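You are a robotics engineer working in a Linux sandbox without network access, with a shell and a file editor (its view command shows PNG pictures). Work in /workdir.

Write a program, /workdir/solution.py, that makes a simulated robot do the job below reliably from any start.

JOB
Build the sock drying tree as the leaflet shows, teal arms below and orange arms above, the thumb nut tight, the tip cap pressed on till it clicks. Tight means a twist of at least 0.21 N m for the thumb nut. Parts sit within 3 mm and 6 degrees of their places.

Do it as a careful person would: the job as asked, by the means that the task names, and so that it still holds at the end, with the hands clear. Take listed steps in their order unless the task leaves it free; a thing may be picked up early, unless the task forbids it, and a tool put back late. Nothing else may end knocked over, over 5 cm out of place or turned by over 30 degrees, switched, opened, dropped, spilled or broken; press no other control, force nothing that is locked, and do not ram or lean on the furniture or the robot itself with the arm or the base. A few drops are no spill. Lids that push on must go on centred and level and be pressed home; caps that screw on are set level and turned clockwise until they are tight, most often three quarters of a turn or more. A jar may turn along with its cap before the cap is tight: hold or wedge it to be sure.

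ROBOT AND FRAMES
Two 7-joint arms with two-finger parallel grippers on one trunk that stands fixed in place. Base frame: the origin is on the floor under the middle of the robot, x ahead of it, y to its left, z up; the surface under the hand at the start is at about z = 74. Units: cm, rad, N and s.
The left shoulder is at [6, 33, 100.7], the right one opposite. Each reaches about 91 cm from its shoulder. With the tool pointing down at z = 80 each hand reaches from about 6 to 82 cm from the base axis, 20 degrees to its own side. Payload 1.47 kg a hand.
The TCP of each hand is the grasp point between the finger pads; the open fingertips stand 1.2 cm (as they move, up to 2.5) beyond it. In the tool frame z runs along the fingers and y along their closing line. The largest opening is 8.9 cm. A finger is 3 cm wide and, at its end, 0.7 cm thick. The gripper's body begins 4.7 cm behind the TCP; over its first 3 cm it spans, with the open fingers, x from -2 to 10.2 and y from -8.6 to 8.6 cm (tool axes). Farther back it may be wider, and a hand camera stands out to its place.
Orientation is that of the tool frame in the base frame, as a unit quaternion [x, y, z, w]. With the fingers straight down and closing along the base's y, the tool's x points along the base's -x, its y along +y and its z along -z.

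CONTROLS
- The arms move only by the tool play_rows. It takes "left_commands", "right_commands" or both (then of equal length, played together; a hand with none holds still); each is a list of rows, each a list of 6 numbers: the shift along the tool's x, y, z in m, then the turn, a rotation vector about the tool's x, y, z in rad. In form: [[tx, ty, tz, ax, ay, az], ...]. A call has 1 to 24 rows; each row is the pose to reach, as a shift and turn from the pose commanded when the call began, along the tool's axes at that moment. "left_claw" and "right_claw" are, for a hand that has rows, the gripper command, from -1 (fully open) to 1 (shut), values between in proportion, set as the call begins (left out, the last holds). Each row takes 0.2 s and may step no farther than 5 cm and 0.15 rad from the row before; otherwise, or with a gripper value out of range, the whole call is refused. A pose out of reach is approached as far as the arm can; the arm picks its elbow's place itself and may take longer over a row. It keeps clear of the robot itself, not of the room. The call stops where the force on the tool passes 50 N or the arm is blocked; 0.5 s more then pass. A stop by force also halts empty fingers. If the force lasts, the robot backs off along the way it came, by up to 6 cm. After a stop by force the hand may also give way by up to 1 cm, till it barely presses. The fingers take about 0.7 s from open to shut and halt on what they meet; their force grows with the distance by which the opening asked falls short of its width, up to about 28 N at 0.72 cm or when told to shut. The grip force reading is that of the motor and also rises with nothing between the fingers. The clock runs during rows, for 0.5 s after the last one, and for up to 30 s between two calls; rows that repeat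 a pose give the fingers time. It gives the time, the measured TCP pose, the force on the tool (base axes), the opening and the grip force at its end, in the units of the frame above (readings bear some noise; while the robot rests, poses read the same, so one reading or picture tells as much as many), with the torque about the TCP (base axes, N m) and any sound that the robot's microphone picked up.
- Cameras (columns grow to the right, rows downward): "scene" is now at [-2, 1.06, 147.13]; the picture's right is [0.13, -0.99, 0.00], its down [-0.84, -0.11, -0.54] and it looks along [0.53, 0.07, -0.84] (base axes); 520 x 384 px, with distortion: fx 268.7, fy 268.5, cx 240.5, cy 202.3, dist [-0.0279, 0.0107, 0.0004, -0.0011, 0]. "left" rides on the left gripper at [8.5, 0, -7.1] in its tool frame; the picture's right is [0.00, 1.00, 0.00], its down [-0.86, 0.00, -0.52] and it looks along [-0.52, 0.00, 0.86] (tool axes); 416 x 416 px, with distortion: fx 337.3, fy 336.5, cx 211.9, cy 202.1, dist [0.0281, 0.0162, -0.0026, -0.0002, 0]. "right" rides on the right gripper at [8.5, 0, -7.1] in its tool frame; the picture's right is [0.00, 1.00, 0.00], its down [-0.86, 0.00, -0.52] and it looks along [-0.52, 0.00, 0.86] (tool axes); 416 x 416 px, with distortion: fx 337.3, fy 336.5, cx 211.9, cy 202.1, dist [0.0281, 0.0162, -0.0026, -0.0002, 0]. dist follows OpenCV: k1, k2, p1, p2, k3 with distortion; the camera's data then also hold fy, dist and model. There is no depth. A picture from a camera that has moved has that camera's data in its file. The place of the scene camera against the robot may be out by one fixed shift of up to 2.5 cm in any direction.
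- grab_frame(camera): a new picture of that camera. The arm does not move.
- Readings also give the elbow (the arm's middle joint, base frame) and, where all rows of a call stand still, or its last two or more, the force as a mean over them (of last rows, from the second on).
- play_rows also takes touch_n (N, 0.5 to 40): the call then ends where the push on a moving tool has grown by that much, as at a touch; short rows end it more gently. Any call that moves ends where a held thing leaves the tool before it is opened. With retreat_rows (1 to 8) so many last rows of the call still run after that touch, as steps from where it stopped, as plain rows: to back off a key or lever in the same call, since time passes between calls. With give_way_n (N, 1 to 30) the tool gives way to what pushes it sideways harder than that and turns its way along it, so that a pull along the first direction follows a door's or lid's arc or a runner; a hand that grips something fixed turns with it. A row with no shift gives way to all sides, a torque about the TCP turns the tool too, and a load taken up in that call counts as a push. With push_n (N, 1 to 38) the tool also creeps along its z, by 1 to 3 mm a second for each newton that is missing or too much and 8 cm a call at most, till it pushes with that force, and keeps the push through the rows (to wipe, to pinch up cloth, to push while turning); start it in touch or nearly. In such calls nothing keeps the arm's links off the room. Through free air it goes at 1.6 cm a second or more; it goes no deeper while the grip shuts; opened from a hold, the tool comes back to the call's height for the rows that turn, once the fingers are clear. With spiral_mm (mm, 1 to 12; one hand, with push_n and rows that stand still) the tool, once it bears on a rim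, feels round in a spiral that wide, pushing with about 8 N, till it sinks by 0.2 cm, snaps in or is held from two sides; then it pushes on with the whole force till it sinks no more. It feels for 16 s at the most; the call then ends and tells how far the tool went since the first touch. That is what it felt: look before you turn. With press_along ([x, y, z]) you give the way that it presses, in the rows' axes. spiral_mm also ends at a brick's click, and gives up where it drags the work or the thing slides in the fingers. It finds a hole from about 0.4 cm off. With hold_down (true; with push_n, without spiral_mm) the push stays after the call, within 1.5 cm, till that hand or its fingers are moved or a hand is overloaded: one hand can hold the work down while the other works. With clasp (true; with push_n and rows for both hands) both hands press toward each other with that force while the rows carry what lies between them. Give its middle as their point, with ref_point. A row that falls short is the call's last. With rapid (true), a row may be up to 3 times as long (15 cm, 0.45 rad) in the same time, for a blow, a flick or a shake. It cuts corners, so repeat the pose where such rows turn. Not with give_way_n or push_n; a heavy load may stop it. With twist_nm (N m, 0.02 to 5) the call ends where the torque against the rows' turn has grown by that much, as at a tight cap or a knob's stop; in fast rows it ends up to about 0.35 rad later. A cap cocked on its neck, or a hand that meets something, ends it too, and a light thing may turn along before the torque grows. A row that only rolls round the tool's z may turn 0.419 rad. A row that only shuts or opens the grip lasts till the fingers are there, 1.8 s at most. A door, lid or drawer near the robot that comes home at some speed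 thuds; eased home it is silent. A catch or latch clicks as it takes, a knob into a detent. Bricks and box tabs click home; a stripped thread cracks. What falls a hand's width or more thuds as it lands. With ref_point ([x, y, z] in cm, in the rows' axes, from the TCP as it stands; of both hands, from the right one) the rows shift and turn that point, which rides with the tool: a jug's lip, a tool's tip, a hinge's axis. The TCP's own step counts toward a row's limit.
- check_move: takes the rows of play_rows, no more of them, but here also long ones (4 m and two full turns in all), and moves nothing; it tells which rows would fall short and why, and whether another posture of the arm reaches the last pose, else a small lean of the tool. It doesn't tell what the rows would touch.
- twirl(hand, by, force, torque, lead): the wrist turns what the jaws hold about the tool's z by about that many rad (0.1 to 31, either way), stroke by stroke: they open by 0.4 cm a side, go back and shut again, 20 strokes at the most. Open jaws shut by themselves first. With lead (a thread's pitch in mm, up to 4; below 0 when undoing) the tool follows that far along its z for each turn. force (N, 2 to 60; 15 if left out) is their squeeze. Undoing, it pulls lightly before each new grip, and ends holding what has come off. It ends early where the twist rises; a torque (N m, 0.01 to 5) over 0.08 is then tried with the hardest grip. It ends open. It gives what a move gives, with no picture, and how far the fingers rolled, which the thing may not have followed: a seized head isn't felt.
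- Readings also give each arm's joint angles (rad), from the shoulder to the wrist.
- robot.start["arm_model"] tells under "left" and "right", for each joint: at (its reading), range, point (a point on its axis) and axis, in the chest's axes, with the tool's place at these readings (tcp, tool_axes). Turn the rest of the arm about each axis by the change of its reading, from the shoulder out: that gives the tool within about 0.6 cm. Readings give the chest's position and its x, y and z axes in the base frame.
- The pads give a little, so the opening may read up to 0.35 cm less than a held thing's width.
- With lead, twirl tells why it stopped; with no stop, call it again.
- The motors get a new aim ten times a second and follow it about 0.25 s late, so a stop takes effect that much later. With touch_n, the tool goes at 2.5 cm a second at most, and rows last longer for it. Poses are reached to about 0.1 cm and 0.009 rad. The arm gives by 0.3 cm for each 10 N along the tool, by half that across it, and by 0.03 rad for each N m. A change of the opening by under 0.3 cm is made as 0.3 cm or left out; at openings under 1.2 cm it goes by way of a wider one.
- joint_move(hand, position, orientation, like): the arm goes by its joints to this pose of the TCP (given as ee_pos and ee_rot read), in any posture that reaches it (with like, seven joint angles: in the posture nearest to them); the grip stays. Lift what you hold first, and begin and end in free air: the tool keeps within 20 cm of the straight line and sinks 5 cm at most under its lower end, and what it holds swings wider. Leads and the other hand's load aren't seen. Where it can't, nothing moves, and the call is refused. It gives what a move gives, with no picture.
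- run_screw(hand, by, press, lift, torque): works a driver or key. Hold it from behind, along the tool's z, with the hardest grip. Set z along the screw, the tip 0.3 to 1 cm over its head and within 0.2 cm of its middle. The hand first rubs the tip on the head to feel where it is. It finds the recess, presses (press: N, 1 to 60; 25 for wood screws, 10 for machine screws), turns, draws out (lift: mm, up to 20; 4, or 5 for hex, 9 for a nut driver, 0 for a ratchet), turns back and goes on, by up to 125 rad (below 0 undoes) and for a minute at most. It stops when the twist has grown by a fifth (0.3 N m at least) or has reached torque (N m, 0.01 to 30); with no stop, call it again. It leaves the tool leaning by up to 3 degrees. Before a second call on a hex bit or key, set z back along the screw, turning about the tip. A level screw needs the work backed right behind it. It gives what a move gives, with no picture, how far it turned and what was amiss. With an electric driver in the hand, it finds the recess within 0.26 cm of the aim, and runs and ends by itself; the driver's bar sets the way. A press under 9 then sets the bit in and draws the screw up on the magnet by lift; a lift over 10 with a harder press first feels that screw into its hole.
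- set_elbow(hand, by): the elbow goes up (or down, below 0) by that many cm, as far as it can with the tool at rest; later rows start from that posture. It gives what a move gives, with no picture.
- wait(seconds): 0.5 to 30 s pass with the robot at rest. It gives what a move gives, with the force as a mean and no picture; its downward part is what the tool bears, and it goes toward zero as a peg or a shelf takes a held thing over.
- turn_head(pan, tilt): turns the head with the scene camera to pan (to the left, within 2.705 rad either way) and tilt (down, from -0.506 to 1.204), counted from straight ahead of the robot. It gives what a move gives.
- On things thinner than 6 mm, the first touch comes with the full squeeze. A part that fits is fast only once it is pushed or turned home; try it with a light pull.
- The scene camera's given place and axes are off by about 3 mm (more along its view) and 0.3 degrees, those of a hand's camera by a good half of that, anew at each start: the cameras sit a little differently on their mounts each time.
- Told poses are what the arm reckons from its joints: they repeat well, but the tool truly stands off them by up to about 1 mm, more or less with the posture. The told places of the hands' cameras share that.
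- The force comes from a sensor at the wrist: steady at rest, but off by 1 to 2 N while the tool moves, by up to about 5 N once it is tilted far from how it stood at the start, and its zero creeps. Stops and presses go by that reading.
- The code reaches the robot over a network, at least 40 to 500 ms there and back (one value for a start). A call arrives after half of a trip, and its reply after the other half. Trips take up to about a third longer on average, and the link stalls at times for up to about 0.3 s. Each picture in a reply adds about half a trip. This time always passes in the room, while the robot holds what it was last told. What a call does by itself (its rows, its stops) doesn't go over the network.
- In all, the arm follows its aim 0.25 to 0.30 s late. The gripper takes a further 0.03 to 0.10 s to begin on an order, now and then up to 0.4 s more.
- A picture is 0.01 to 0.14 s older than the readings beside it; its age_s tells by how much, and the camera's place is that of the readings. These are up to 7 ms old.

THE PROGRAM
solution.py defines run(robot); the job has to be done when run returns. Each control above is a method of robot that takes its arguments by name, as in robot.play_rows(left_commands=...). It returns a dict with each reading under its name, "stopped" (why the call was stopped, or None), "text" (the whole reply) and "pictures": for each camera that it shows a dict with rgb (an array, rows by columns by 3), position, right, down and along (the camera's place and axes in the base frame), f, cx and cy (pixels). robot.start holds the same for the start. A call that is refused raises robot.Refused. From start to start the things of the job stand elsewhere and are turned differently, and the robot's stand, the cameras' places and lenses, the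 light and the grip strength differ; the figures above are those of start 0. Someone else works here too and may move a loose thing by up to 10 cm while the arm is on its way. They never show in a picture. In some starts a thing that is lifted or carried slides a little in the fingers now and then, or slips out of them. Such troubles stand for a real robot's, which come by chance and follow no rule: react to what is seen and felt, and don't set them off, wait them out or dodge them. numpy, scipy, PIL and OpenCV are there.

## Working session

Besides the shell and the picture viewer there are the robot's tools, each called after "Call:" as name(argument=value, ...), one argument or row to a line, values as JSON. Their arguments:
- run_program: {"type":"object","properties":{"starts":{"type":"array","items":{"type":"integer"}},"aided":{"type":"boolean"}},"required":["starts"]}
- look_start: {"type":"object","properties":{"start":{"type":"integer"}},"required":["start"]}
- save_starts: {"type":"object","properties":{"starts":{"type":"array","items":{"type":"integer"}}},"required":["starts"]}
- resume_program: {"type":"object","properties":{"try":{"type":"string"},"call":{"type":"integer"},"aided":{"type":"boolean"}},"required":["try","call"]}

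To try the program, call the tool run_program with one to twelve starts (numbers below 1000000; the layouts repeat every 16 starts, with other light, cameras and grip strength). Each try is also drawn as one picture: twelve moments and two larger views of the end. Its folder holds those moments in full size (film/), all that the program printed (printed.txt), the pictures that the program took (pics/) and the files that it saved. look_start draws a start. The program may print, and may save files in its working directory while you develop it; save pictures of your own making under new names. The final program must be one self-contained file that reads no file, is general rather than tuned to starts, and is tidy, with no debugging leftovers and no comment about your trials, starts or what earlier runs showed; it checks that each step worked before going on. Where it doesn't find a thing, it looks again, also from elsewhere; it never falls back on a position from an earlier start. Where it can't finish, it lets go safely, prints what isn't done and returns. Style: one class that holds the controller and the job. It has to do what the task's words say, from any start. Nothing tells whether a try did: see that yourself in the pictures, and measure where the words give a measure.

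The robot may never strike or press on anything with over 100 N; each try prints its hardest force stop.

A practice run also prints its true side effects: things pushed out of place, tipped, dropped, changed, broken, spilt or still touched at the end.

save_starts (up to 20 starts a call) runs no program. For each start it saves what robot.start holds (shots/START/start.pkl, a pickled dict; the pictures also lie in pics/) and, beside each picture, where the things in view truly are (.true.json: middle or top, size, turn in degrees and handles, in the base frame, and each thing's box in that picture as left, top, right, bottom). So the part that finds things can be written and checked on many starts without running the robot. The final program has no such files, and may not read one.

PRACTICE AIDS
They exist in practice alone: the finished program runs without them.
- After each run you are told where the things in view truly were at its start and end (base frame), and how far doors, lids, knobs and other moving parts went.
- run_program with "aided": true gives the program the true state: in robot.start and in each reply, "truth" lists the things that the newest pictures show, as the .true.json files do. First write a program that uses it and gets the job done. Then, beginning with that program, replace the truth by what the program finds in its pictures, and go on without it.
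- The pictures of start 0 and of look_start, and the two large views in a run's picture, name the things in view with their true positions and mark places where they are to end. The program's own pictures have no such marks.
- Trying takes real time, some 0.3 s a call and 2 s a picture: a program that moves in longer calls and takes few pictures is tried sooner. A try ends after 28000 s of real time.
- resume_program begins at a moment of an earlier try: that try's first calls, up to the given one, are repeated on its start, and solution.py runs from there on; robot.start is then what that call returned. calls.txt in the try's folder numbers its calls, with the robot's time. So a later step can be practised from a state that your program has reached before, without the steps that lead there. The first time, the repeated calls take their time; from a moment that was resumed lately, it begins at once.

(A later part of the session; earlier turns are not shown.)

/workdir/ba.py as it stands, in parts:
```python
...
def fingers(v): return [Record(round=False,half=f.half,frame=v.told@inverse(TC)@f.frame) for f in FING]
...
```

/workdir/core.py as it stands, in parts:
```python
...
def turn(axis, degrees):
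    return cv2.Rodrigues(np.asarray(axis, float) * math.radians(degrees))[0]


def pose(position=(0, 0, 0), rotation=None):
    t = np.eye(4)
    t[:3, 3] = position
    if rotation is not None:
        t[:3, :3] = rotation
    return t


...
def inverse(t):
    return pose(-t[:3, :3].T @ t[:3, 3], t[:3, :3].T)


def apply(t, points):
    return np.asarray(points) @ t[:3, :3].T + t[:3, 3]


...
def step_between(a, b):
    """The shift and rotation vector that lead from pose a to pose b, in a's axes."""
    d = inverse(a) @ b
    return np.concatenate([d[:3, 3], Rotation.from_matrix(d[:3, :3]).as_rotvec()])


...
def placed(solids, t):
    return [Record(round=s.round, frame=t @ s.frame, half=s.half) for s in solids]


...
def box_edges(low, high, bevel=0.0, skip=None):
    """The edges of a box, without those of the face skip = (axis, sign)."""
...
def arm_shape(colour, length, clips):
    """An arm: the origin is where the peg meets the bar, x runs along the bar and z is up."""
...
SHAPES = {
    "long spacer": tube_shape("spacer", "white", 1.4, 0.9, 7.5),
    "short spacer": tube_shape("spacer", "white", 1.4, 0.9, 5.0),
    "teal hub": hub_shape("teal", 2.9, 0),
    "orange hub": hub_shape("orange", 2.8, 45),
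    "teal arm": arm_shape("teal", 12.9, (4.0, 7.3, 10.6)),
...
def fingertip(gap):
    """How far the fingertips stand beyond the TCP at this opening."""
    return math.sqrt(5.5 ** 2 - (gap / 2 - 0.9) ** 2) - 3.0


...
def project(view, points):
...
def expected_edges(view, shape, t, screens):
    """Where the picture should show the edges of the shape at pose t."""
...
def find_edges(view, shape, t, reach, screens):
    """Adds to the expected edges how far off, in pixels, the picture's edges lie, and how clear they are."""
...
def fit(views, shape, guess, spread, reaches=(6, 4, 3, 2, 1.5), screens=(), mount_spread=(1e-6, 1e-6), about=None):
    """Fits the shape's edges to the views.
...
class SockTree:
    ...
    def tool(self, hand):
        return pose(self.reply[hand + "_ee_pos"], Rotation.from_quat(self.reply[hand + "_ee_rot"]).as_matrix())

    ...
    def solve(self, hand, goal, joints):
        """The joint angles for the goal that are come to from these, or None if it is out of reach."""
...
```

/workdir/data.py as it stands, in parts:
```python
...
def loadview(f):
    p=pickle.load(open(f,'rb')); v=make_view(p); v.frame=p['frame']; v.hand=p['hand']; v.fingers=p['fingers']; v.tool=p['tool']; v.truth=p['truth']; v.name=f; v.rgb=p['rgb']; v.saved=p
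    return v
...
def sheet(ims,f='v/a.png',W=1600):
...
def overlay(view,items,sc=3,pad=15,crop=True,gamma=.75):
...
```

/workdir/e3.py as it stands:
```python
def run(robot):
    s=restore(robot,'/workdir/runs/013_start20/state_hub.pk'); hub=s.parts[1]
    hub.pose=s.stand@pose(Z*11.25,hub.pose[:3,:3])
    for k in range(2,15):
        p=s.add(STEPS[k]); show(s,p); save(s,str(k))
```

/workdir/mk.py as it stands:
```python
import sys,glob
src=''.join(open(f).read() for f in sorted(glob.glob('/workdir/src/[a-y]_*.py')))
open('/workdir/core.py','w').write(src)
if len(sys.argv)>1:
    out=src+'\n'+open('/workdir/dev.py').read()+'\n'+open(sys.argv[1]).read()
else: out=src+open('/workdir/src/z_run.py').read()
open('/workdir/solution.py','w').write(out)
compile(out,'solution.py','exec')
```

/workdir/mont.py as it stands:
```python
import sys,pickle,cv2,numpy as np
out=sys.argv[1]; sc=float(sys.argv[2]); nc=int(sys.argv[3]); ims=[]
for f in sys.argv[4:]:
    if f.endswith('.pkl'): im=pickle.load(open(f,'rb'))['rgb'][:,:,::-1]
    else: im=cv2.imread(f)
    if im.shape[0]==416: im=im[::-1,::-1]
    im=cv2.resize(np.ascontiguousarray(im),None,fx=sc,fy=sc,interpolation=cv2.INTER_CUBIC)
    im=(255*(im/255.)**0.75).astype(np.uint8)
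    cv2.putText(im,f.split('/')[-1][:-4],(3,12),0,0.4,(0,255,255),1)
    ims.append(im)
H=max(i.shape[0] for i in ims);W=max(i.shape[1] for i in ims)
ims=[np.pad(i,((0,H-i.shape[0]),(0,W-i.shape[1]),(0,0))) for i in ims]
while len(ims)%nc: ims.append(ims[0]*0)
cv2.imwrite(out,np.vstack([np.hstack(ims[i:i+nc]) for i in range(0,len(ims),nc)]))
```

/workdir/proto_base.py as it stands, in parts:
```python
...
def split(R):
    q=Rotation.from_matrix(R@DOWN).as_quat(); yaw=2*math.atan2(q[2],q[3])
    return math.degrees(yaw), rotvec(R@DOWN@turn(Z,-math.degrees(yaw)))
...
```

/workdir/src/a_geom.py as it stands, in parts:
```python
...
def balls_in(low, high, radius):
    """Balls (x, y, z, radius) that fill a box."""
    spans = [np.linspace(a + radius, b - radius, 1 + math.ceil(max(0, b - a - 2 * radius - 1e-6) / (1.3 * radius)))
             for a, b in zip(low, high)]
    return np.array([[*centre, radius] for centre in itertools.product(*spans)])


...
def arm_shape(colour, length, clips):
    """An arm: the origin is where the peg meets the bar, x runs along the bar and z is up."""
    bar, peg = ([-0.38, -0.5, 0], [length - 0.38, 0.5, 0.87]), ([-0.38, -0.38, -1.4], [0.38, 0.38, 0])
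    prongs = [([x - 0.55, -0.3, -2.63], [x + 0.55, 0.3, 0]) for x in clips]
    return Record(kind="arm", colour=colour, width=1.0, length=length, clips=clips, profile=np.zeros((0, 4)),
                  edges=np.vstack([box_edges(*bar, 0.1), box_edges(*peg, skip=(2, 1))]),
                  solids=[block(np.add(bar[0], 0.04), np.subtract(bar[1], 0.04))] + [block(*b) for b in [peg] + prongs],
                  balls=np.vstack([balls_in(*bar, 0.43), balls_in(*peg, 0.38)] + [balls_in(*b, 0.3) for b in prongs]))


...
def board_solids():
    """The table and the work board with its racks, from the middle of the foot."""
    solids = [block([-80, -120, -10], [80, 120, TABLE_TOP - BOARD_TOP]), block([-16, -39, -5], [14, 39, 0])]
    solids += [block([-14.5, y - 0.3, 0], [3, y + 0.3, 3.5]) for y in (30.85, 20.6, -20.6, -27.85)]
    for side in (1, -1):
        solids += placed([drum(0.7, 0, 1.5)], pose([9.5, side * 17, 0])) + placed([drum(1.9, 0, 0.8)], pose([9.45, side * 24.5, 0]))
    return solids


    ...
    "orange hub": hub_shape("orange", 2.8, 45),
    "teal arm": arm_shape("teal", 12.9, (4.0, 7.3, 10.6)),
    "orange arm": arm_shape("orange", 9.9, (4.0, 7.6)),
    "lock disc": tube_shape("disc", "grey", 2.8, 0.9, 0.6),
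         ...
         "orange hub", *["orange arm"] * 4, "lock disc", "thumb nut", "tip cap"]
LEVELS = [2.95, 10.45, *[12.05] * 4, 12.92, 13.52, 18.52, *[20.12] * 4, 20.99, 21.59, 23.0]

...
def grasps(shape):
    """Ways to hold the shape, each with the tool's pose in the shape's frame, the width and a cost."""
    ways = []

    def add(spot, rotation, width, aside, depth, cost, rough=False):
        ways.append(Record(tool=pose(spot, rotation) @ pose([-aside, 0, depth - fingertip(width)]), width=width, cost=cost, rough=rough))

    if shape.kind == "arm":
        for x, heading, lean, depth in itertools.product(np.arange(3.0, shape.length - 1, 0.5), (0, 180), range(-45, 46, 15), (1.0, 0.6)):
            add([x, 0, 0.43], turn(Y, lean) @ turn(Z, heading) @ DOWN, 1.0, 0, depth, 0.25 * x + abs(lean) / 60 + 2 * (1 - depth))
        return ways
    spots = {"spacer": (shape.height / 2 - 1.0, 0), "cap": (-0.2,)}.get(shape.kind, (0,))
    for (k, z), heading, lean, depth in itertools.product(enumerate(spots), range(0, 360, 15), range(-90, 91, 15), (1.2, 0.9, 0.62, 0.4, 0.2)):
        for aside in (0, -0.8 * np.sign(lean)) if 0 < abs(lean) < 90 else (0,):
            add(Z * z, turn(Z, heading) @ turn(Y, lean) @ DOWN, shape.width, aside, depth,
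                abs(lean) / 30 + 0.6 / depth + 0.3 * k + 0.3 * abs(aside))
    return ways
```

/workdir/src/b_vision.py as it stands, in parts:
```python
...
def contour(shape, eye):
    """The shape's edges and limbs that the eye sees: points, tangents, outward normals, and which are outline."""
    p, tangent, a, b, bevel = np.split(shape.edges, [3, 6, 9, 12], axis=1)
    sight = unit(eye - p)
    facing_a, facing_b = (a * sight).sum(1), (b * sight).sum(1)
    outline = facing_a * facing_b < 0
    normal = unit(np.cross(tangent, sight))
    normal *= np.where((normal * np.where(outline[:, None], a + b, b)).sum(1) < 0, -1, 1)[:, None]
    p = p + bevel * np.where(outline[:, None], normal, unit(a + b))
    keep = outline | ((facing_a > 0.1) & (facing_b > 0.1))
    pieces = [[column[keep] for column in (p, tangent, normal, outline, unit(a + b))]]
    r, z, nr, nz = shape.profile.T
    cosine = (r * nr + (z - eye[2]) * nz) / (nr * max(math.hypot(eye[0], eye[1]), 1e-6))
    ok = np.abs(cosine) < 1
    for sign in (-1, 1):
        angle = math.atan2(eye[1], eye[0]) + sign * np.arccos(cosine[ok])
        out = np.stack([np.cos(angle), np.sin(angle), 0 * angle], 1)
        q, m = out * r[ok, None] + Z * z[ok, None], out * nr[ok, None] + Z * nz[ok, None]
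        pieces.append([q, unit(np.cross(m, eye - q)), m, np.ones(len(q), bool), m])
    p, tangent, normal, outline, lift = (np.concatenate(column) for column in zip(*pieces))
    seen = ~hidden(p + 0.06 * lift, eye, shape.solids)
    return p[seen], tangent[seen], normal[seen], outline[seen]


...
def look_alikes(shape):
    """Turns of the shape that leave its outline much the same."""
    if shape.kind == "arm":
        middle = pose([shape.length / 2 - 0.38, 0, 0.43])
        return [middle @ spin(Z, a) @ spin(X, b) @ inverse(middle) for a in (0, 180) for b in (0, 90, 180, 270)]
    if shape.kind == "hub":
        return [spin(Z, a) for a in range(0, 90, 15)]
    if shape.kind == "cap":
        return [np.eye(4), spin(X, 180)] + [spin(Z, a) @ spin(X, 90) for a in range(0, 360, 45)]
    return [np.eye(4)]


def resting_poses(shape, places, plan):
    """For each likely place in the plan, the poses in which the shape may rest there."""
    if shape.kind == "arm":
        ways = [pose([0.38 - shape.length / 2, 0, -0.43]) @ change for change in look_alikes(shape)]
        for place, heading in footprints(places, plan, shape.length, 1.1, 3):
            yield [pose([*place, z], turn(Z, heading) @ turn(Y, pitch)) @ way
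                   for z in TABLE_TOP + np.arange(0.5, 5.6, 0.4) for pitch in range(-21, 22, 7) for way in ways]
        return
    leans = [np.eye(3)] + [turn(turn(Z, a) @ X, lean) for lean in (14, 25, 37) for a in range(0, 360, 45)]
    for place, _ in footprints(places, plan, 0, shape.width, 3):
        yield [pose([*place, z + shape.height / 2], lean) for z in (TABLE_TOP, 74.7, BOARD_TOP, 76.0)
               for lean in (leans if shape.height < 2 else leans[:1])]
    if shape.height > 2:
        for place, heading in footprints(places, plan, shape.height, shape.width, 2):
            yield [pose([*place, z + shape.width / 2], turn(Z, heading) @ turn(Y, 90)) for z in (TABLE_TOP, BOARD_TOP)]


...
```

```bash
cd /workdir; head -52 runs/019_start20/printed.txt | cut -c1-200; python3 mont.py v/a.png 1 4 $(ls runs/019_start20/*.pkl | tail -n 20 | head -4)
```

```text
   take name=teal arm hand=left grasp=[4.5 0 1.92] tilt=0.00 cost=1.07
   line_up grip=[0.93 56] change=[-0.15 -0 -0.21 -0 3.81 -0.05] stand=[0.9 192] shift=[0.04 -0 -0.04]
   sink depth=2.00 enough=1.50 got=0.34
   spiral got=[0.12 -0.04 -1.99] why=ft hand): it sank and bears again, or is held from two sides; the comm
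   confirm step=[0.02 -0.04 -0.07 0.42 7.18 -0.08] match=0.99 count=92 filled=1.00 seen=17.42 error=[0.03 0.03 0.05 1.84 0.86 0.05]
    teal arm [57.74 -1.82 85.54] yaw -0.1 tilt 7.2 | truth ([57.8, -1.8, 85.8], 0.0, 6)
== saved 2 at call 118
   take name=teal arm hand=left grasp=[4.5 0 1.92] tilt=0.00 cost=1.09
   line_up grip=[0.95 64] change=[0.23 -0.02 -0.13 -0.02 0.39 -0.02] stand=[0.84 192] shift=[-0 -0.05 -0.04]
   sink depth=2.00 enough=1.50 got=0.76
   spiral got=[-0 0.15 -2.15] why=ft hand): it sank and bears again, or is held from two sides; the comm
   confirm step=[-0.01 0.06 -0.09 -0.65 6.93 -0.15] match=0.93 count=92 filled=1.00 seen=17.90 error=[0.02 0.03 0.04 1.85 0.73 0.06]
    teal arm [49.83 -9.69 85.55] yaw -90.2 tilt 7.0 | truth ([49.8, -9.8, 85.9], -90.0, 7)
== saved 3 at call 142
   take name=teal arm hand=left grasp=[4.5 0 1.92] tilt=0.00 cost=1.23
   line_up grip=[0.86 65] change=[0.1 -0 -0.04 0 0.06 -0.1] stand=[0.94 191] shift=[0.02 0.01 0.02]
   sink depth=2.00 enough=1.50 got=1.32
   spiral got=[0.46 -0.16 -2.14] why=None
   confirm step=[-0.08 -0.09 0.1 1.33 4.11 -1.7] match=0.97 count=100 filled=1.01 seen=18.96 error=[0.02 0.03 0.03 0.96 0.99 0.07]
    teal arm [50.05  6.13 86.02] yaw 88.3 tilt 4.3 | truth ([50.0, 6.2, 86.2], 88.0, 3)
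== saved 4 at call 164
   take name=teal arm hand=left grasp=[4.5 0 1.92] tilt=0.00 cost=1.28
   line_up grip=[0.89 65] change=[0.04 -0.01 -0.26 -0.01 3 -0.01] stand=[0.92 193] shift=[-0.02 -0.05 0.02]
   sink depth=2.00 enough=1.50 got=0.63
   spiral got=[0.09 -0.12 -2.04] why=ft hand): it sank and bears again, or is held from two sides; the comm
   confirm step=[-0.03 0.02 0.05 -0.17 4.11 0.06] match=0.98 count=92 filled=1.00 seen=18.05 error=[0.02 0.03 0.04 1.84 0.68 0.05]
    teal arm [41.85 -1.81 85.98] yaw -179.9 tilt 4.1 | truth ([41.8, -1.8, 86.2], -180.0, 3)
== saved 5 at call 188
   take name=lock disc hand=right grasp=[0 0 1.54] tilt=0.00 cost=0.90
   line_up grip=[0.81 78] change=[0.11 -0.02 -0.04 -0.46 0 0] stand=[0.87 317] shift=[-0.06 -0.03 -0]
   sink depth=6.90 enough=4.85 got=6.96
   confirm step=[0.08 0.04 0.02 -0.62 0.31 -0] match=0.90 count=80 filled=0.97 seen=23.38 error=[0.03 0.03 0.05 0.64 0.62 3]
    lock disc [49.72 -1.8  88.43] yaw 165.0 tilt 0.7 | truth ([49.7, -1.8, 88.6], 76.0, 0)
== saved 6 at call 209
   take name=short spacer hand=left grasp=[0.09 0.32 2.73] tilt=15.00 cost=1.02
   line_up grip=[0.91 69] change=[0.07 0.01 -0.12 0.08 0.4 0.01] stand=[0.93 303] shift=[0.04 -0.03 0.05]
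   sink depth=10.50 enough=4.85 got=3.90
   spiral got=[-0.04 0 -10.69] why=None
   confirm step=[-0.05 -0.04 0.17 0.08 0.14 -0] match=0.91 count=70 filled=0.96 seen=9.36 error=[0.02 0.03 0.1 0.23 0.19 3]
    short spacer [49.82 -1.85 91.38] yaw 60.0 tilt 0.2 | truth ([49.8, -1.9, 91.4], -65.0, 0)
== saved 7 at call 234
   take name=orange hub hand=right grasp=[0 0 1.54] tilt=0.00 cost=0.96
   take name=orange hub hand=right grasp=[0 0 1.54] tilt=0.00 cost=0.90
   take name=orange hub hand=right grasp=[0 0 1.54] tilt=0.00 cost=0.95
   line_up grip=[0.23 146] change=[0.01 -0 -0.1 -0.06 -3.65 -1.3] stand=[0.93 217] shift=[-0.03 -0.01 -0]
   sink depth=6.63 enough=4.85 got=1.06
   spiral got=[0.23 0.05 -4.31] why=ght hand): it sank and bears again, or is held from two sides; the com
   sink depth=6.63 enough=4.85 got=4.33
   spiral got=[0.15 -0.01 -5.91] why=ght hand): it sank and bears again, or is held from two sides; the com
   confirm step=[-0.08 0.07 0.3 -0.03 -0.45 1.04] match=0.71 count=147 filled=0.90 seen=24.83 error=[0.02 0.02 0.03 0.34 0.25 0.27]
    orange hub [49.89 -1.86 94.82] yaw -179.0 tilt 0.4 | truth ([49.7, -1.9, 94.6], 1.0, 0)
== saved 8 at call 275
```

View /workdir/v/a.png

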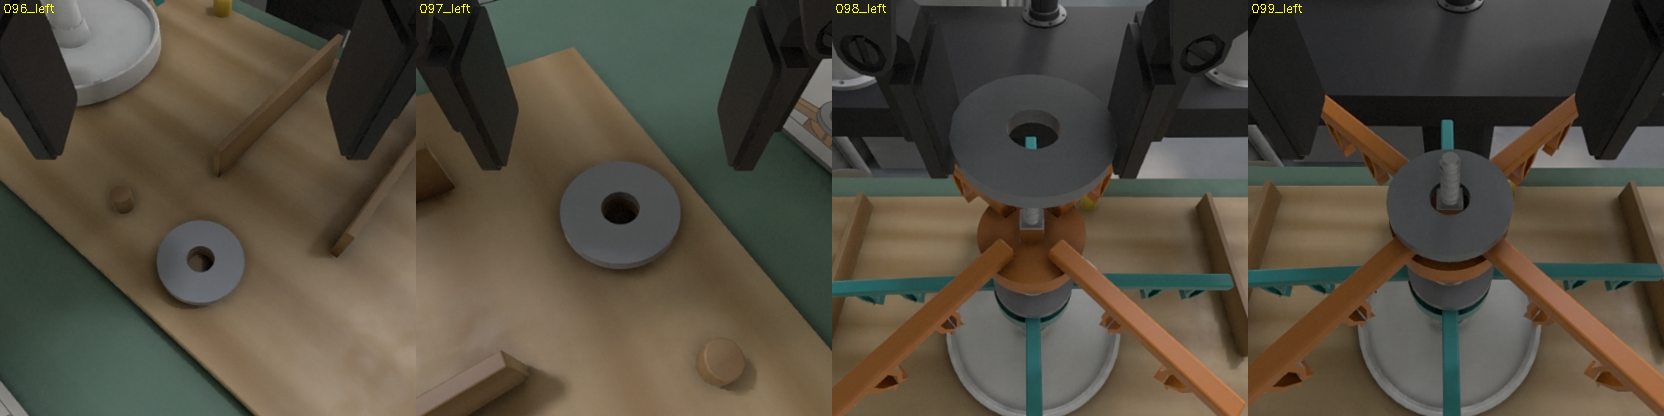

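```bash
cd /workdir && cat > t7.py <<'EOF'
from data import *
import sys
rows=[]
for f in sorted(glob.glob('runs/01[789]_start20/*.pkl')):
    v=loadview(f)
    if not v.hand: continue
    gap=2*(np.linalg.norm((inverse(v.tool)@v.fingers[0].frame)[1,3])-.35)
    if abs(gap-1)>.15: continue
    T=[t for t in v.truth if 'arm' in t['name'] and np.linalg.norm(np.array(t['centre'])-v.tool[:3,3])<5.5]
    if not T: continue
    t=min(T,key=lambda t:np.linalg.norm(np.array(t['centre'])-v.tool[:3,3])); name=t['name'].replace(' clip',''); sh=SHAPES[name]
    c=apply(inverse(v.tool),t['centre'])
    out=np.sign(v.tool[:2,0]@[math.cos(math.radians(t['yaw'])),math.sin(math.radians(t['yaw']))])
    R=np.diag([out,-out,-1.]); g=pose(c,R)@pose([-(sh.length/2-.38),0,.88])
    pinch=v.tool@pose(Z*(fingertip(1)-.5))
    r=fit([v],sh,v.tool@g,[.15,.05,.08,.3,2,.2],(10,6,4,3,2,1.5),about=pinch)
    r2=fit([v],sh,v.tool@g,[.15,.05,.08,.3,.2,.2],(10,6,4,3,2,1.5),about=pinch)
    d=lambda r:step_between(v.tool@g,r.pose)*[1,1,1,57.3,57.3,57.3]
    print(f[5:8],f[-13:-4],name[:4],int(out),c,t['tilt'],'|',d(r)[[0,1,2,4]],'%.2f'%r.match,'|',d(r2)[[0,1,2,4]],'%.2f'%r2.match)
    rows.append(overlay(v,[(sh,r2.pose)],sc=2))
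sheet(rows[:4]+rows[-4:])
EOF
python3 t7.py
```

```text
017 /036_left teal 1 [ 1.55 -0.06  2.59] 1 | [-0.14 -0.05  0.14  2.8 ] 0.89 | [-0.13 -0.05 -0.22  0.07] 0.88
017 /041_left teal 1 [1.58 0.04 2.59] 0 | [-0.12  0.02 -0.18  0.54] 0.92 | [-0.11  0.02 -0.19  0.1 ] 0.89
017 /046_left teal 1 [ 1.61 -0.05  2.56] 0 | [-0.11 -0.04 -0.16 -0.02] 0.91 | [-0.11 -0.04 -0.16 -0.01] 0.91
018 /036_left teal 1 [1.52 0.02 2.97] 4 | [-0.04  0.01  0.22  4.18] 0.95 | [-0.04  0.   -0.18  0.1 ] 0.55
018 /041_left teal 1 [ 1.54 -0.04  2.83] 3 | [-0.   -0.04  0.16  4.15] 0.93 | [-0.04 -0.06 -0.18  0.09] 0.45
018 /046_left teal 1 [ 1.57 -0.09  2.56] 0 | [-0.13 -0.07 -0.14 -0.28] 0.97 | [-0.13 -0.07 -0.14 -0.1 ] 0.97
018 /051_left teal 1 [1.32 0.04 2.69] 0 | [-0.03  0.05 -0.21  0.2 ] 0.92 | [-0.03  0.05 -0.22  0.04] 0.94
019 /036_left teal 1 [1.36 0.   2.95] 2 | [ 0.01 -0.    0.07  2.91] 1.00 | [ 0.03 -0.01 -0.2   0.12] 0.68
019 /041_left teal 1 [1.39 0.04 2.71] 1 | [-0.07  0.02 -0.18  0.29] 0.94 | [-0.07  0.02 -0.18  0.04] 0.92
019 /046_left teal 1 [ 1.65 -0.01  2.67] 1 | [-0.19 -0.01 -0.15  0.01] 0.88 | [-0.19 -0.01 -0.15  0.  ] 0.86
019 /051_left teal 1 [ 1.46 -0.02  3.05] 3 | [-0.04 -0.01  0.21  3.39] 0.89 | [-0.04 -0.01 -0.19  0.1 ] 0.72
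019 077_right oran 1 [ 0.91 -0.04  3.02] 3 | [-0.07 -0.02  0.08  2.85] 0.94 | [-0.02 -0.03 -0.13  0.06] 0.71
019 082_right oran -1 [-1.01 -0.02  2.72] 1 | [-0.04  0.02 -0.07  0.75] 0.77 | [ 0.03  0.02 -0.19  0.19] 0.81
019 087_right oran -1 [-1.   -0.01  2.82] 2 | [ 0.05 -0.    0.03  2.37] 0.89 | [ 0.11  0.   -0.06 -0.01] 0.75
019 093_right oran 1 [ 1.   -0.01  2.82] 1 | [-0.12  0.    0.09  2.46] 0.90 | [-0.08 -0.01 -0.15  0.  ] 0.82
```

View /workdir/v/a.png

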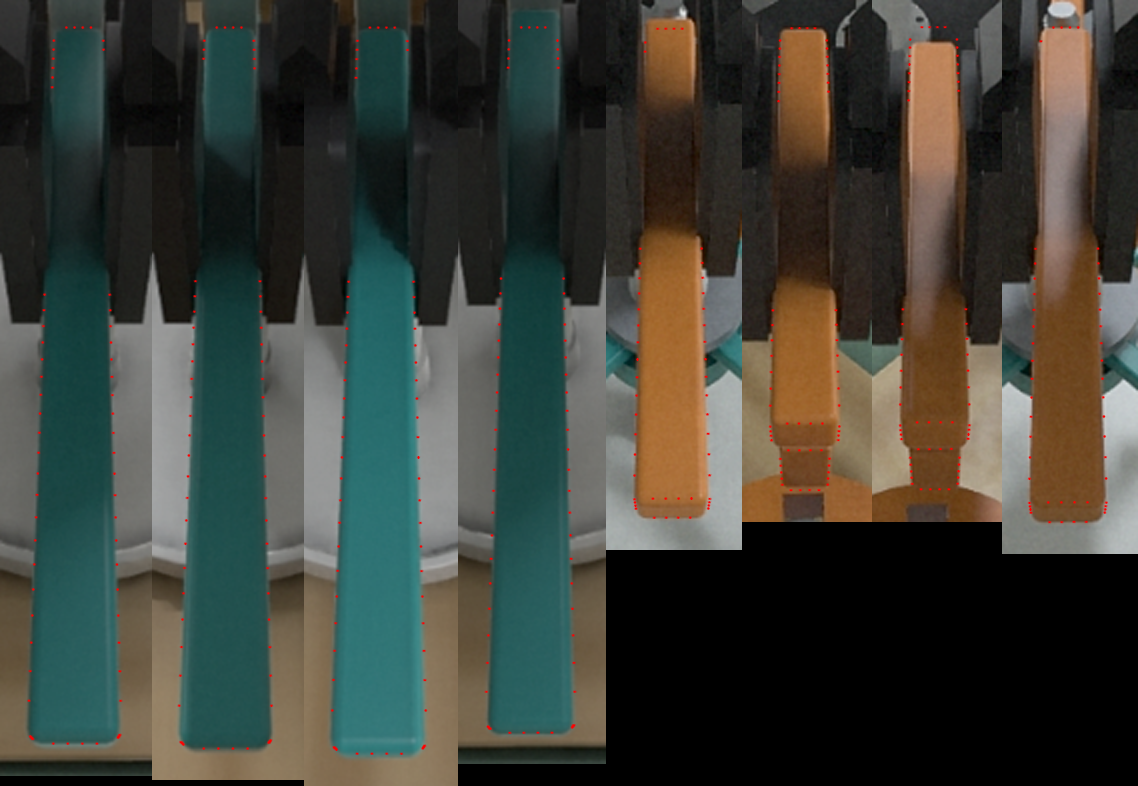

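```bash
cd /workdir && cat > t8.py <<'EOF'
from data import *
import sys
from scipy.optimize import minimize
def shape(colour,q):
    x0,dl,hw,top,bev,pw,pl=q; L={'teal':12.9,'orange':9.9}[colour]; s=arm_shape(colour,L,SHAPES[colour+' arm'].clips)
    bar,peg=([x0,-hw,0],[L-.38+dl,hw,top]),([-pw,-pw,-pl],[pw,pw,0])
    s.edges=np.vstack([box_edges(*bar,bev),box_edges(*peg,skip=(2,1))]); return s
V=[loadview(f) for f in sorted(glob.glob('runs/019_start20/*.pkl'))]
sets=[]
for k,v in enumerate(V):
    if not v.hand or k<2: continue
    gap=2*(np.linalg.norm((inverse(v.tool)@v.fingers[0].frame)[1,3])-.35)
    if abs(gap-2.8)>.2: continue
    T=[t for t in v.truth if 'arm' in t['name'] and np.linalg.norm(np.array(t['centre'][:2])-v.tool[:2,3])<2.2 and t['centre'][2]<80]
    if not T: continue
    t=T[0]; col=t['name'].split()[0]; sh=SHAPES[col+' arm']
    g=pose(t['centre'],turn(Z,t['yaw']))@pose([-(sh.length/2-.38),0,.88])
    others=[s for o in v.truth if 'arm' in o['name'] and o is not t for sh2 in [SHAPES[o['name'].replace(' clip','')]] for s in placed(sh2.solids,pose(o['centre'],turn(Z,o['yaw']))@pose([-(sh2.length/2-.38),0,.88]))]
    sets.append([col,V[k-2:k+1],g,others,g.copy()])
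print(len(sets))
def cost(q,refit=True):
    c=0;n=0
    for S in sets:
        col,vs,g,o,_=S; sh=shape(col,q)
        r=fit(vs,sh,g,[.3,.3,.3,3,3,3],(2,1.5),o); S[2]=r.pose
        for v in vs:
            e=find_edges(v,sh,r.pose,2,o); c+=(e.weight*np.exp(-(e.offset/.6)**2)).sum(); n+=len(e.offset)
    return c/n
q=np.array([-.38,0,.5,.87,.1,.38,1.4])
for S in sets: S[2]=fit(S[1],SHAPES[S[0]+' arm'],S[2],[.3,.3,.3,3,3,3],screens=S[3]).pose
print(cost(q))
for it in range(2):
    for i,st in enumerate([.04,.06,.015,.03,.04,.02,.05]):
        ks=[-3,-2,-1,0,1,2,3] if it==0 else [-1,0,1]
        cs=[cost(q+np.eye(7)[i]*st*k) for k in ks]; q[i]+=st*ks[int(np.argmax(cs))]; print(i,np.round(cs,3)*100,q[i],flush=True)
cost(q)
for S in sets: print(S[0],step_between(S[4],S[2])*[1,1,1,57,57,57])
sheet([overlay(v,[(shape(S[0],q),S[2])],sc=3) for S in sets[3:4] for v in S[1][:1]])
EOF
time python3 t8.py
```

```text
8
0.564153256412856
0 [49.1 52.1 54.7 56.4 56.9 55.7 56.4] -0.34
1 [61.4 63.5 57.3 55.5 59.4 59.5 60. ] -0.12
2 [53.4 61.9 64.5 60.8 54.6 46.7 44.6] 0.485
3 [55.4 60.3 62.8 64.6 64.9 64.5 63.2] 0.9
4 [48.3 55.2 53.5 46.  22.2 17.6 12. ] 0.020000000000000004
5 [6.  2.3 0.  0.  nan nan nan] 0.4
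6 [nan nan nan nan nan nan nan] 1.25
0 [nan nan nan] -0.38
1 [nan nan nan] -0.18
2 [nan nan nan] 0.47
3 [nan nan nan] 0.87
4 [nan nan nan] -0.019999999999999997
5 [nan nan nan] 0.38
6 [nan nan nan] 1.2
numpy/linalg/_linalg.py:2828: RuntimeWarning: overflow encountered in multiply
  s = (x.conj() * x).real
/workdir/core.py:427: RuntimeWarning: overflow encountered in matmul
  t = axes @ local
/workdir/core.py:47: RuntimeWarning: invalid value encountered in matmul
  return pose(-t[:3, :3].T @ t[:3, 3], t[:3, :3].T)
/workdir/core.py:51: RuntimeWarning: invalid value encountered in matmul
  return np.asarray(points) @ t[:3, :3].T + t[:3, 3]
/workdir/core.py:452: RuntimeWarning: overflow encountered in matmul
  return Record(pose=about @ step_pose(x[:6]) @ local, mount=step_pose(x[6:12]), count=len(agree),
/workdir/core.py:51: RuntimeWarning: invalid value encountered in add
  return np.asarray(points) @ t[:3, :3].T + t[:3, 3]
/workdir/core.py:424: RuntimeWarning: invalid value encountered in matmul
  x, frames, local = np.zeros(len(spread)), [v.frame for v in views], inverse(about) @ guess
/workdir/core.py:426: RuntimeWarning: invalid value encountered in matmul
  axes = about @ step_pose(x[:6])
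/workdir/core.py:452: RuntimeWarning: invalid value encountered in matmul
  return Record(pose=about @ step_pose(x[:6]) @ local, mount=step_pose(x[6:12]), count=len(agree),
/workdir/t8.py:28: RuntimeWarning: invalid value encountered in scalar divide
  return c/n
/workdir/core.py:424: RuntimeWarning: overflow encountered in matmul
  x, frames, local = np.zeros(len(spread)), [v.frame for v in views], inverse(about) @ guess
/workdir/core.py:427: RuntimeWarning: invalid value encountered in matmul
  t = axes @ local
numpy/linalg/_linalg.py:2431: RuntimeWarning: invalid value encountered in det
  r = _umath_linalg.det(a, signature=signature)
Traceback (most recent call last):
  File "/workdir/t8.py", line 37, in <module>
    for S in sets: print(S[0],step_between(S[4],S[2])*[1,1,1,57,57,57])
                              ~~~~~~~~~~~~^^^^^^^^^^^
  File "/workdir/core.py", line 62, in step_between
    return np.concatenate([d[:3, 3], Rotation.from_matrix(d[:3, :3]).as_rotvec()])
                                     ~~~~~~~~~~~~~~~~~~~~^^^^^^^^^^^
  File "scipy/spatial/transform/_rotation.pyx", line 1159, in scipy.spatial.transform._rotation.Rotation.from_matrix
numpy.linalg.LinAlgError: SVD did not converge

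real	0m10.523s
user	0m10.425s
sys	0m0.264s
```

View /workdir/v/a.png

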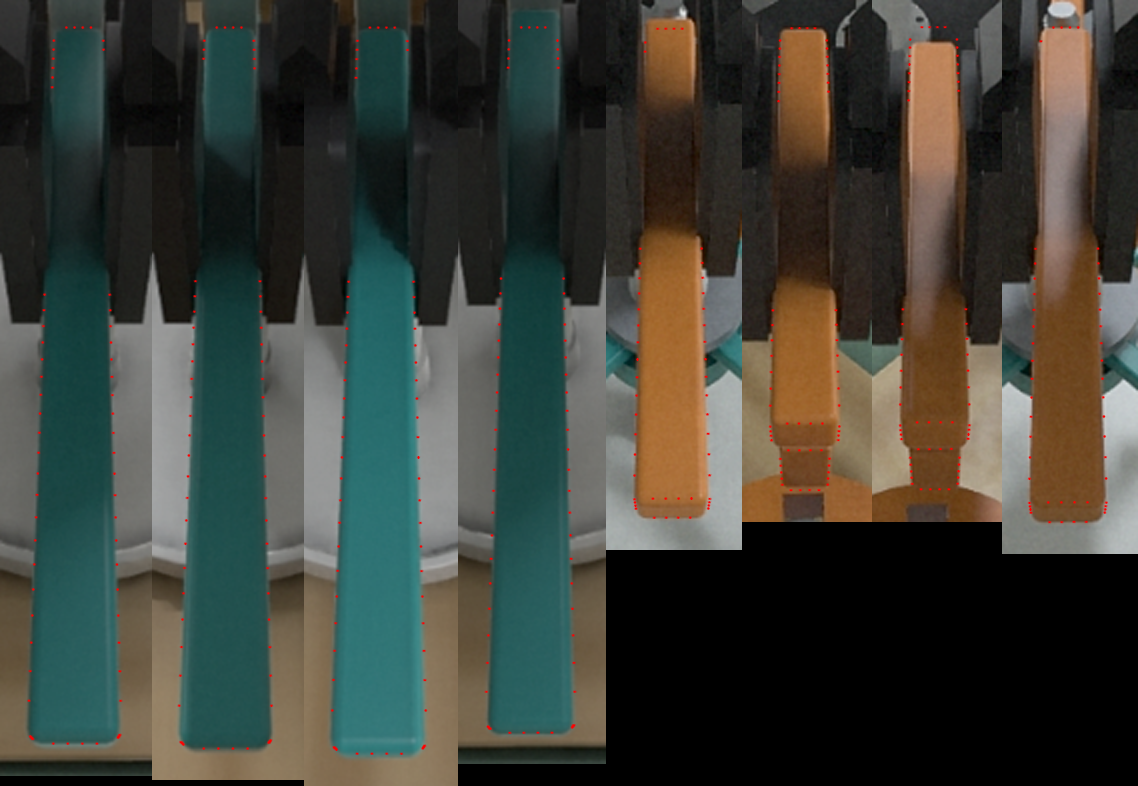

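```bash
cd /workdir && python3 - <<'EOF'
s=open('/workdir/src/b_vision.py').read()
s=s.replace("local = np.zeros(len(spread)), [v.frame for v in views], inverse(about) @ guess","local = np.zeros(len(spread)), [v.frame for v in views], np.linalg.solve(about, guess)")
open('/workdir/src/b_vision.py','w').write(s)
EOF
python3 mk.py e3.py; time python3 t8.py
```

```text
8
0.564153256412856
0 [49.1 52.1 54.7 56.4 56.9 55.7 56.4] -0.34
1 [61.4 63.5 57.3 55.5 59.4 59.5 60. ] -0.12
2 [53.4 61.9 64.5 60.8 54.6 46.7 44.7] 0.485
3 [55.5 60.2 62.8 64.6 64.9 64.3 62.9] 0.9
4 [47.  52.8 60.3 65.5 63.7 59.2 54. ] 0.1
5 [67.7 64.9 64.9 64.5 63.7 62.6 62.2] 0.32
6 [68.8 68.8 68.8 68.1 67.1 66.9 67.4] 1.25
0 [68.2 69.  66.6] -0.34
1 [63.6 68.9 65.1] -0.12
2 [66.9 68.7 61. ] 0.485
3 [67.8 68.9 68.9] 0.9
4 [63.9 68.8 67.6] 0.1
5 [68.6 68.7 63.7] 0.32
6 [68.6 68.7 68.7] 1.3
teal [ 0.01 -0.05  0.05 -6.47  0.24 -0.06]
teal [-0.   -0.04 -0.01 -5.98 -0.04 -0.06]
teal [-0.04 -0.06  0.03 -6.51  0.15 -0.06]
teal [-0.   -0.07  0.05 -6.5   0.11 -0.08]
orange [ 0.08  0.05 -0.    4.71 -0.33  0.16]
orange [ 0.03  0.06  0.05  5.41 -0.08  0.16]
orange [ 0.04  0.07  0.02  5.77 -0.13  0.21]
orange [ 0.08  0.04  0.04  4.47 -0.1   0.17]
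real	0m13.663s
user	0m13.704s
sys	0m0.144s
```

```bash
cd /workdir && cat >> t8.py <<'EOF'
ims=[]
for S in (sets[3],sets[7]):
    for v in S[1][:2]:
        sh=SHAPES[S[0]+' arm']; t=S[4]@pose([0,0,0])
        t=fit(S[1],sh,t,[.3,.3,.3,.1,.1,.3],screens=S[3]).pose
        for x in (0,sh.length-.38):
            c=project(v,apply(t,[[x,0,-.2]]))[0].astype(int); lo=np.clip(c-30,0,356)
            im=(255*(v.rgb[lo[1]:lo[1]+60,lo[0]:lo[0]+60,::-1]/255)**.6).astype(np.uint8); im=cv2.resize(im,None,fx=6,fy=6,interpolation=cv2.INTER_CUBIC)
            for q_ in expected_edges(v,sh,t,()).pixels:
                c=(q_-lo+.5)*6-.5; cv2.circle(im,(int(c[0]*16),int(c[1]*16)),16,(0,0,255),-1,cv2.LINE_AA,4)
            ims.append(im[::-1,::-1])
sheet(ims,W=1450)
EOF
sed -i 's/^for it in range(2):/for it in range(0):/' t8.py; python3 t8.py >/dev/null
```

```text
(no output)
```

View /workdir/v/a.png

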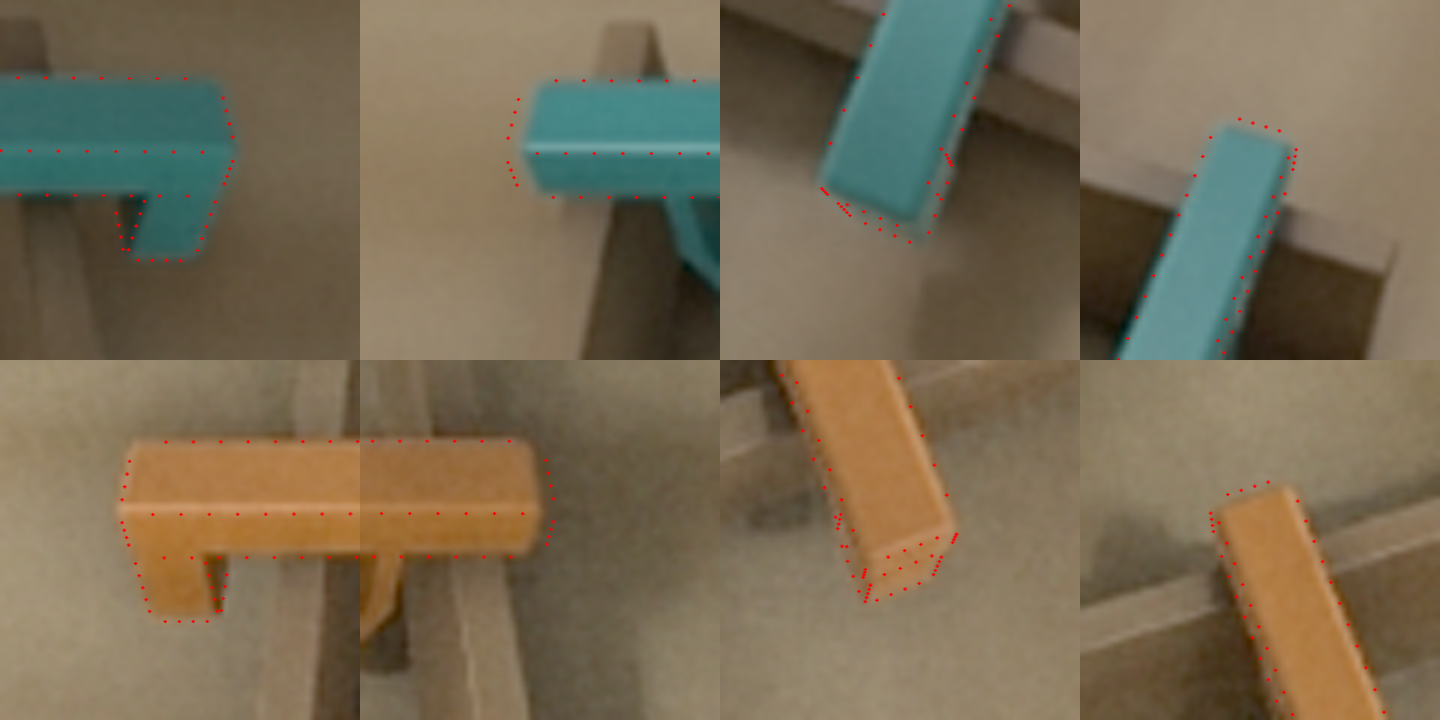

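```bash
cd /workdir && python3 - <<'EOF'
s=open('/workdir/src/b_vision.py').read()
s=s.replace("keep = outline | ((facing_a > 0.1) & (facing_b > 0.1))","keep = outline | ((facing_a > 0.1) & (facing_b > 0.1) & (bevel[:, 0] == 0))")
open('/workdir/src/b_vision.py','w').write(s)
s=open('/workdir/t8.py').read()
s=s[:s.index('q=np.array')].replace("r=fit(vs,sh,g,[.3,.3,.3,3,3,3],(2,1.5),o); S[2]=r.pose","r=fit(vs,sh,g,[.3,.3,.3,.2,.2,3],(3,2,1.5,1.5),o); S[5]=r.pose").replace("g.copy()]","g.copy(),None]").replace("c+=(e.weight*np.exp(-(e.offset/.6)**2)).sum(); n+=len(e.offset)","c+=(e.weight*np.exp(-(e.offset/.5)**2)).sum(); n+=e.weight.sum()")
s+='''
q=np.array([-.38,-.15,.5,.87,.1,.38,1.4]); print(cost(q))
for it in range(3):
    for i,st in enumerate([.03,.03,.01,.025,.03,.015,.04]):
        ks=np.array([-2,-1,0,1,2]); cs=[cost(q+np.eye(7)[i]*st*k) for k in ks]; q[i]+=st*ks[int(np.argmax(cs))]
        if it==2: print(i,np.round(cs,3)*100,q[i],flush=True)
cost(q)
for S in sets: print(S[0],step_between(S[4],S[5])*[1,1,1,57,57,57],S[5][2,3])
'''
open('/workdir/t8.py','w').write(s)
EOF
python3 mk.py e3.py; time python3 t8.py
```

```text
8Traceback (most recent call last):
  File "/workdir/t8.py", line 30, in <module>
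    q=np.array([-.38,-.15,.5,.87,.1,.38,1.4]); print(cost(q))
                                                     ~~~~^^^
  File "/workdir/t8.py", line 24, in cost
    col,vs,g,o,_=S; sh=shape(col,q)
    ^^^^^^^^^^^^
ValueError: too many values to unpack (expected 5)

real	0m0.570s
user	0m0.638s
sys	0m0.116s
```

```bash
cd /workdir && sed -i 's/col,vs,g,o,_=S/col,vs,g,o=S[:4]/' t8.py; time python3 t8.py
```

```text
8
0.6889575290720517
0 [67.6 69.9 71.5 71.5 70.2] -0.38
1 [67.8 70.8 71.5 70.9 69.2] -0.15
2 [56.2 66.  71.5 67.1 58.1] 0.5
3 [67.9 70.7 71.5 70.5 68.9] 0.82
4 [63.7 68.4 71.5 68.6 62.6] 0.1
5 [69.5 71.  71.5 70.3 68.6] 0.38
6 [70.8 71.3 71.5 71.2 70.7] 1.4
teal [ 0.03  0.    0.06 -0.05  0.09 -0.03] 78.43587663458607
teal [ 0.02  0.01  0.02 -0.01 -0.01 -0.01] 78.40496299604958
teal [-0.02 -0.    0.06 -0.07  0.05 -0.06] 78.43723396178389
teal [ 0.01 -0.02  0.09 -0.09  0.09 -0.02] 78.46665150903851
orange [ 0.11  0.01  0.06  0.01 -0.12  0.17] 78.4405704353648
orange [ 0.08  0.    0.1  -0.03  0.01  0.14] 78.48051610457294
orange [ 0.08  0.01  0.06 -0.03 -0.08  0.19] 78.44476722012433
orange [ 0.11 -0.01  0.07  0.03 -0.08  0.15] 78.4536839288984
real	0m27.787s
user	0m27.876s
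sys	0m0.100s
```

```bash
cd /workdir && python3 - <<'EOF'
s=open('/workdir/src/a_geom.py').read()
s=s.replace("[length - 0.38, 0.5, 0.87]","[length - 0.38, 0.5, 0.81]").replace("-2.63]","-2.7]").replace('"teal", 12.9,','"teal", 12.75,').replace('"orange", 9.9,','"orange", 9.75,')
s=s.replace("balls_in(*bar, 0.43)","balls_in(*bar, 0.4)").replace("add([x, 0, 0.43]","add([x, 0, 0.4]")
s=s.replace("LEVELS = [2.95, 10.45, *[12.05] * 4, 12.92, 13.52, 18.52, *[20.12] * 4, 20.99, 21.59, 23.0]","LEVELS = [2.95, 10.45, *[12.1] * 4, 13.0, 13.6, 18.6, *[20.2] * 4, 21.15, 21.7, 23.0]")
s=s.replace("[3, y + 0.3, 3.5]","[3, y + 0.3, 3.25]")
open('/workdir/src/a_geom.py','w').write(s)
s=open('/workdir/src/b_vision.py').read()
s=s.replace("0, 0.43])","0, 0.4])").replace("0, -0.43])","0, -0.4])")
open('/workdir/src/b_vision.py','w').write(s)
EOF
python3 mk.py e3.py; python3 t7.py | cut -c1-100; cat > t9.py <<'EOF'
from data import *
ims=[]
for f in sorted(glob.glob('runs/019_start20/0[67]*_right.pkl')):
    v=loadview(f); t=[t for t in v.truth if 'orange hub' in t['name']]
    if t and v.n if hasattr(v,'n') else t:
        print(f[-13:],v.saved['t'],v.tool[:3,3],t[0]['centre'],t[0]['yaw'],t[0]['tilt'],apply(inverse(v.tool),t[0]['centre']))
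EOF
python3 t9.py | head -14
```

```text
017 /036_left teal 1 [ 1.55 -0.06  2.59] 1 | [-0.06 -0.05 -0.07  1.19] 0.88 | [-0.05 -0.05 -0.11  0.
017 /041_left teal 1 [1.58 0.04 2.59] 0 | [-0.04  0.03 -0.04  1.17] 0.86 | [-0.05  0.03 -0.06  0.16]
017 /046_left teal 1 [ 1.61 -0.05  2.56] 0 | [-0.04 -0.04 -0.02  0.53] 0.92 | [-0.04 -0.04 -0.03  0.
018 /036_left teal 1 [1.52 0.02 2.97] 4 | [0.03 0.01 0.36 4.87] 0.96 | [ 0.03  0.01 -0.19  0.1 ] 0.6
018 /041_left teal 1 [ 1.54 -0.04  2.83] 3 | [ 0.07 -0.03  0.31  4.81] 0.91 | [ 0.04 -0.06 -0.18  0.
018 /046_left teal 1 [ 1.57 -0.09  2.56] 0 | [-0.06 -0.07 -0.01  0.32] 0.97 | [-0.05 -0.07 -0.01  0.
018 /051_left teal 1 [1.32 0.04 2.69] 0 | [ 0.02  0.05 -0.09  0.67] 0.94 | [ 0.01  0.06 -0.1   0.14]
019 /036_left teal 1 [1.36 0.   2.95] 2 | [ 0.09 -0.    0.19  3.37] 0.92 | [ 0.1  -0.01 -0.19  0.12]
019 /041_left teal 1 [1.39 0.04 2.71] 1 | [ 0.    0.02 -0.04  0.97] 0.94 | [ 0.01  0.02 -0.05  0.16]
019 /046_left teal 1 [ 1.65 -0.01  2.67] 1 | [-0.12 -0.01 -0.01  0.55] 0.84 | [-0.12 -0.01 -0.02  0.
019 /051_left teal 1 [ 1.46 -0.02  3.05] 3 | [ 0.05 -0.02  0.37  4.22] 0.93 | [ 0.03 -0.01 -0.17  0.
019 077_right oran 1 [ 0.91 -0.04  3.02] 3 | [ 0.   -0.02  0.23  3.69] 0.87 | [ 0.06 -0.02 -0.11  0.
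019 082_right oran -1 [-1.01 -0.02  2.72] 1 | [-0.06  0.02 -0.15 -0.5 ] 0.75 | [-0.11  0.02 -0.07 -0
019 087_right oran -1 [-1.   -0.01  2.82] 2 | [-0.    0.    0.    1.38] 0.93 | [ 0.04  0.   -0.08  0
019 093_right oran 1 [ 1.   -0.01  2.82] 1 | [-0.03 -0.   -0.    1.33] 0.93 | [ 0.03 -0.01  0.02  0.
063_right.pkl 520.7 [ 56.81 -33.5   88.82] [55.8, -36.2, 76.0] -149.0 0 [-0.16 -0.04 13.14]
064_right.pkl 525.1 [ 55.66 -36.14  89.18] [55.8, -36.2, 76.0] -149.0 0 [-0.19 -0.07 13.18]
065_right.pkl 531.5 [ 55.97 -36.02  82.59] [46.0, -36.2, 76.0] -141.0 0 [8.45 5.07 6.76]
066_right.pkl 541.2 [ 56.91 -33.46  89.08] [46.0, -36.2, 76.0] -141.0 0 [-3.44 -9.39 14.06]
067_right.pkl 545.6 [ 55.74 -36.12  89.4 ] [46.0, -36.2, 76.0] -141.0 0 [-7.73  6.24 13.25]
068_right.pkl 550.0 [ 48.65 -38.43  82.68] [46.0, -36.2, 76.0] -141.0 0 [-0.76  0.89  7.43]
069_right.pkl 556.4 [ 48.37 -33.81  89.59] [46.0, -36.2, 76.0] -141.0 0 [-0.23 -1.42 13.93]
070_right.pkl 560.8 [ 47.19 -36.42  89.86] [46.0, -36.2, 76.0] -141.0 0 [-1.35  0.59 13.83]
071_right.pkl 567.0 [ 46.14 -36.11  82.62] [46.0, -36.2, 76.0] -141.0 0 [-0.01  0.05  6.62]
072_right.pkl 580.4 [ 49.72  -1.77 104.6 ] [49.6, -1.8, 102.4] 0.0 1 [-0.12  0.02  2.2 ]
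073_right.pkl 623.9 [ 50.06  -1.85 100.98] [49.7, -1.9, 94.6] 1.0 0 [0.04 0.03 6.39]
074_right.pkl 632.0 [ 47.99 -25.33  91.65] [49.7, -1.9, 94.6] 1.0 0 [-2.32 23.44 -2.45]
075_right.pkl 636.4 [ 50.78 -25.5   91.93] [49.7, -1.9, 94.6] 1.0 0 [21.89 -9.   -2.25]
076_right.pkl 645.4 [ 50.69 -24.35  85.31] [49.7, -1.9, 94.6] 1.0 0 [-22.4    0.67  -9.43]
```

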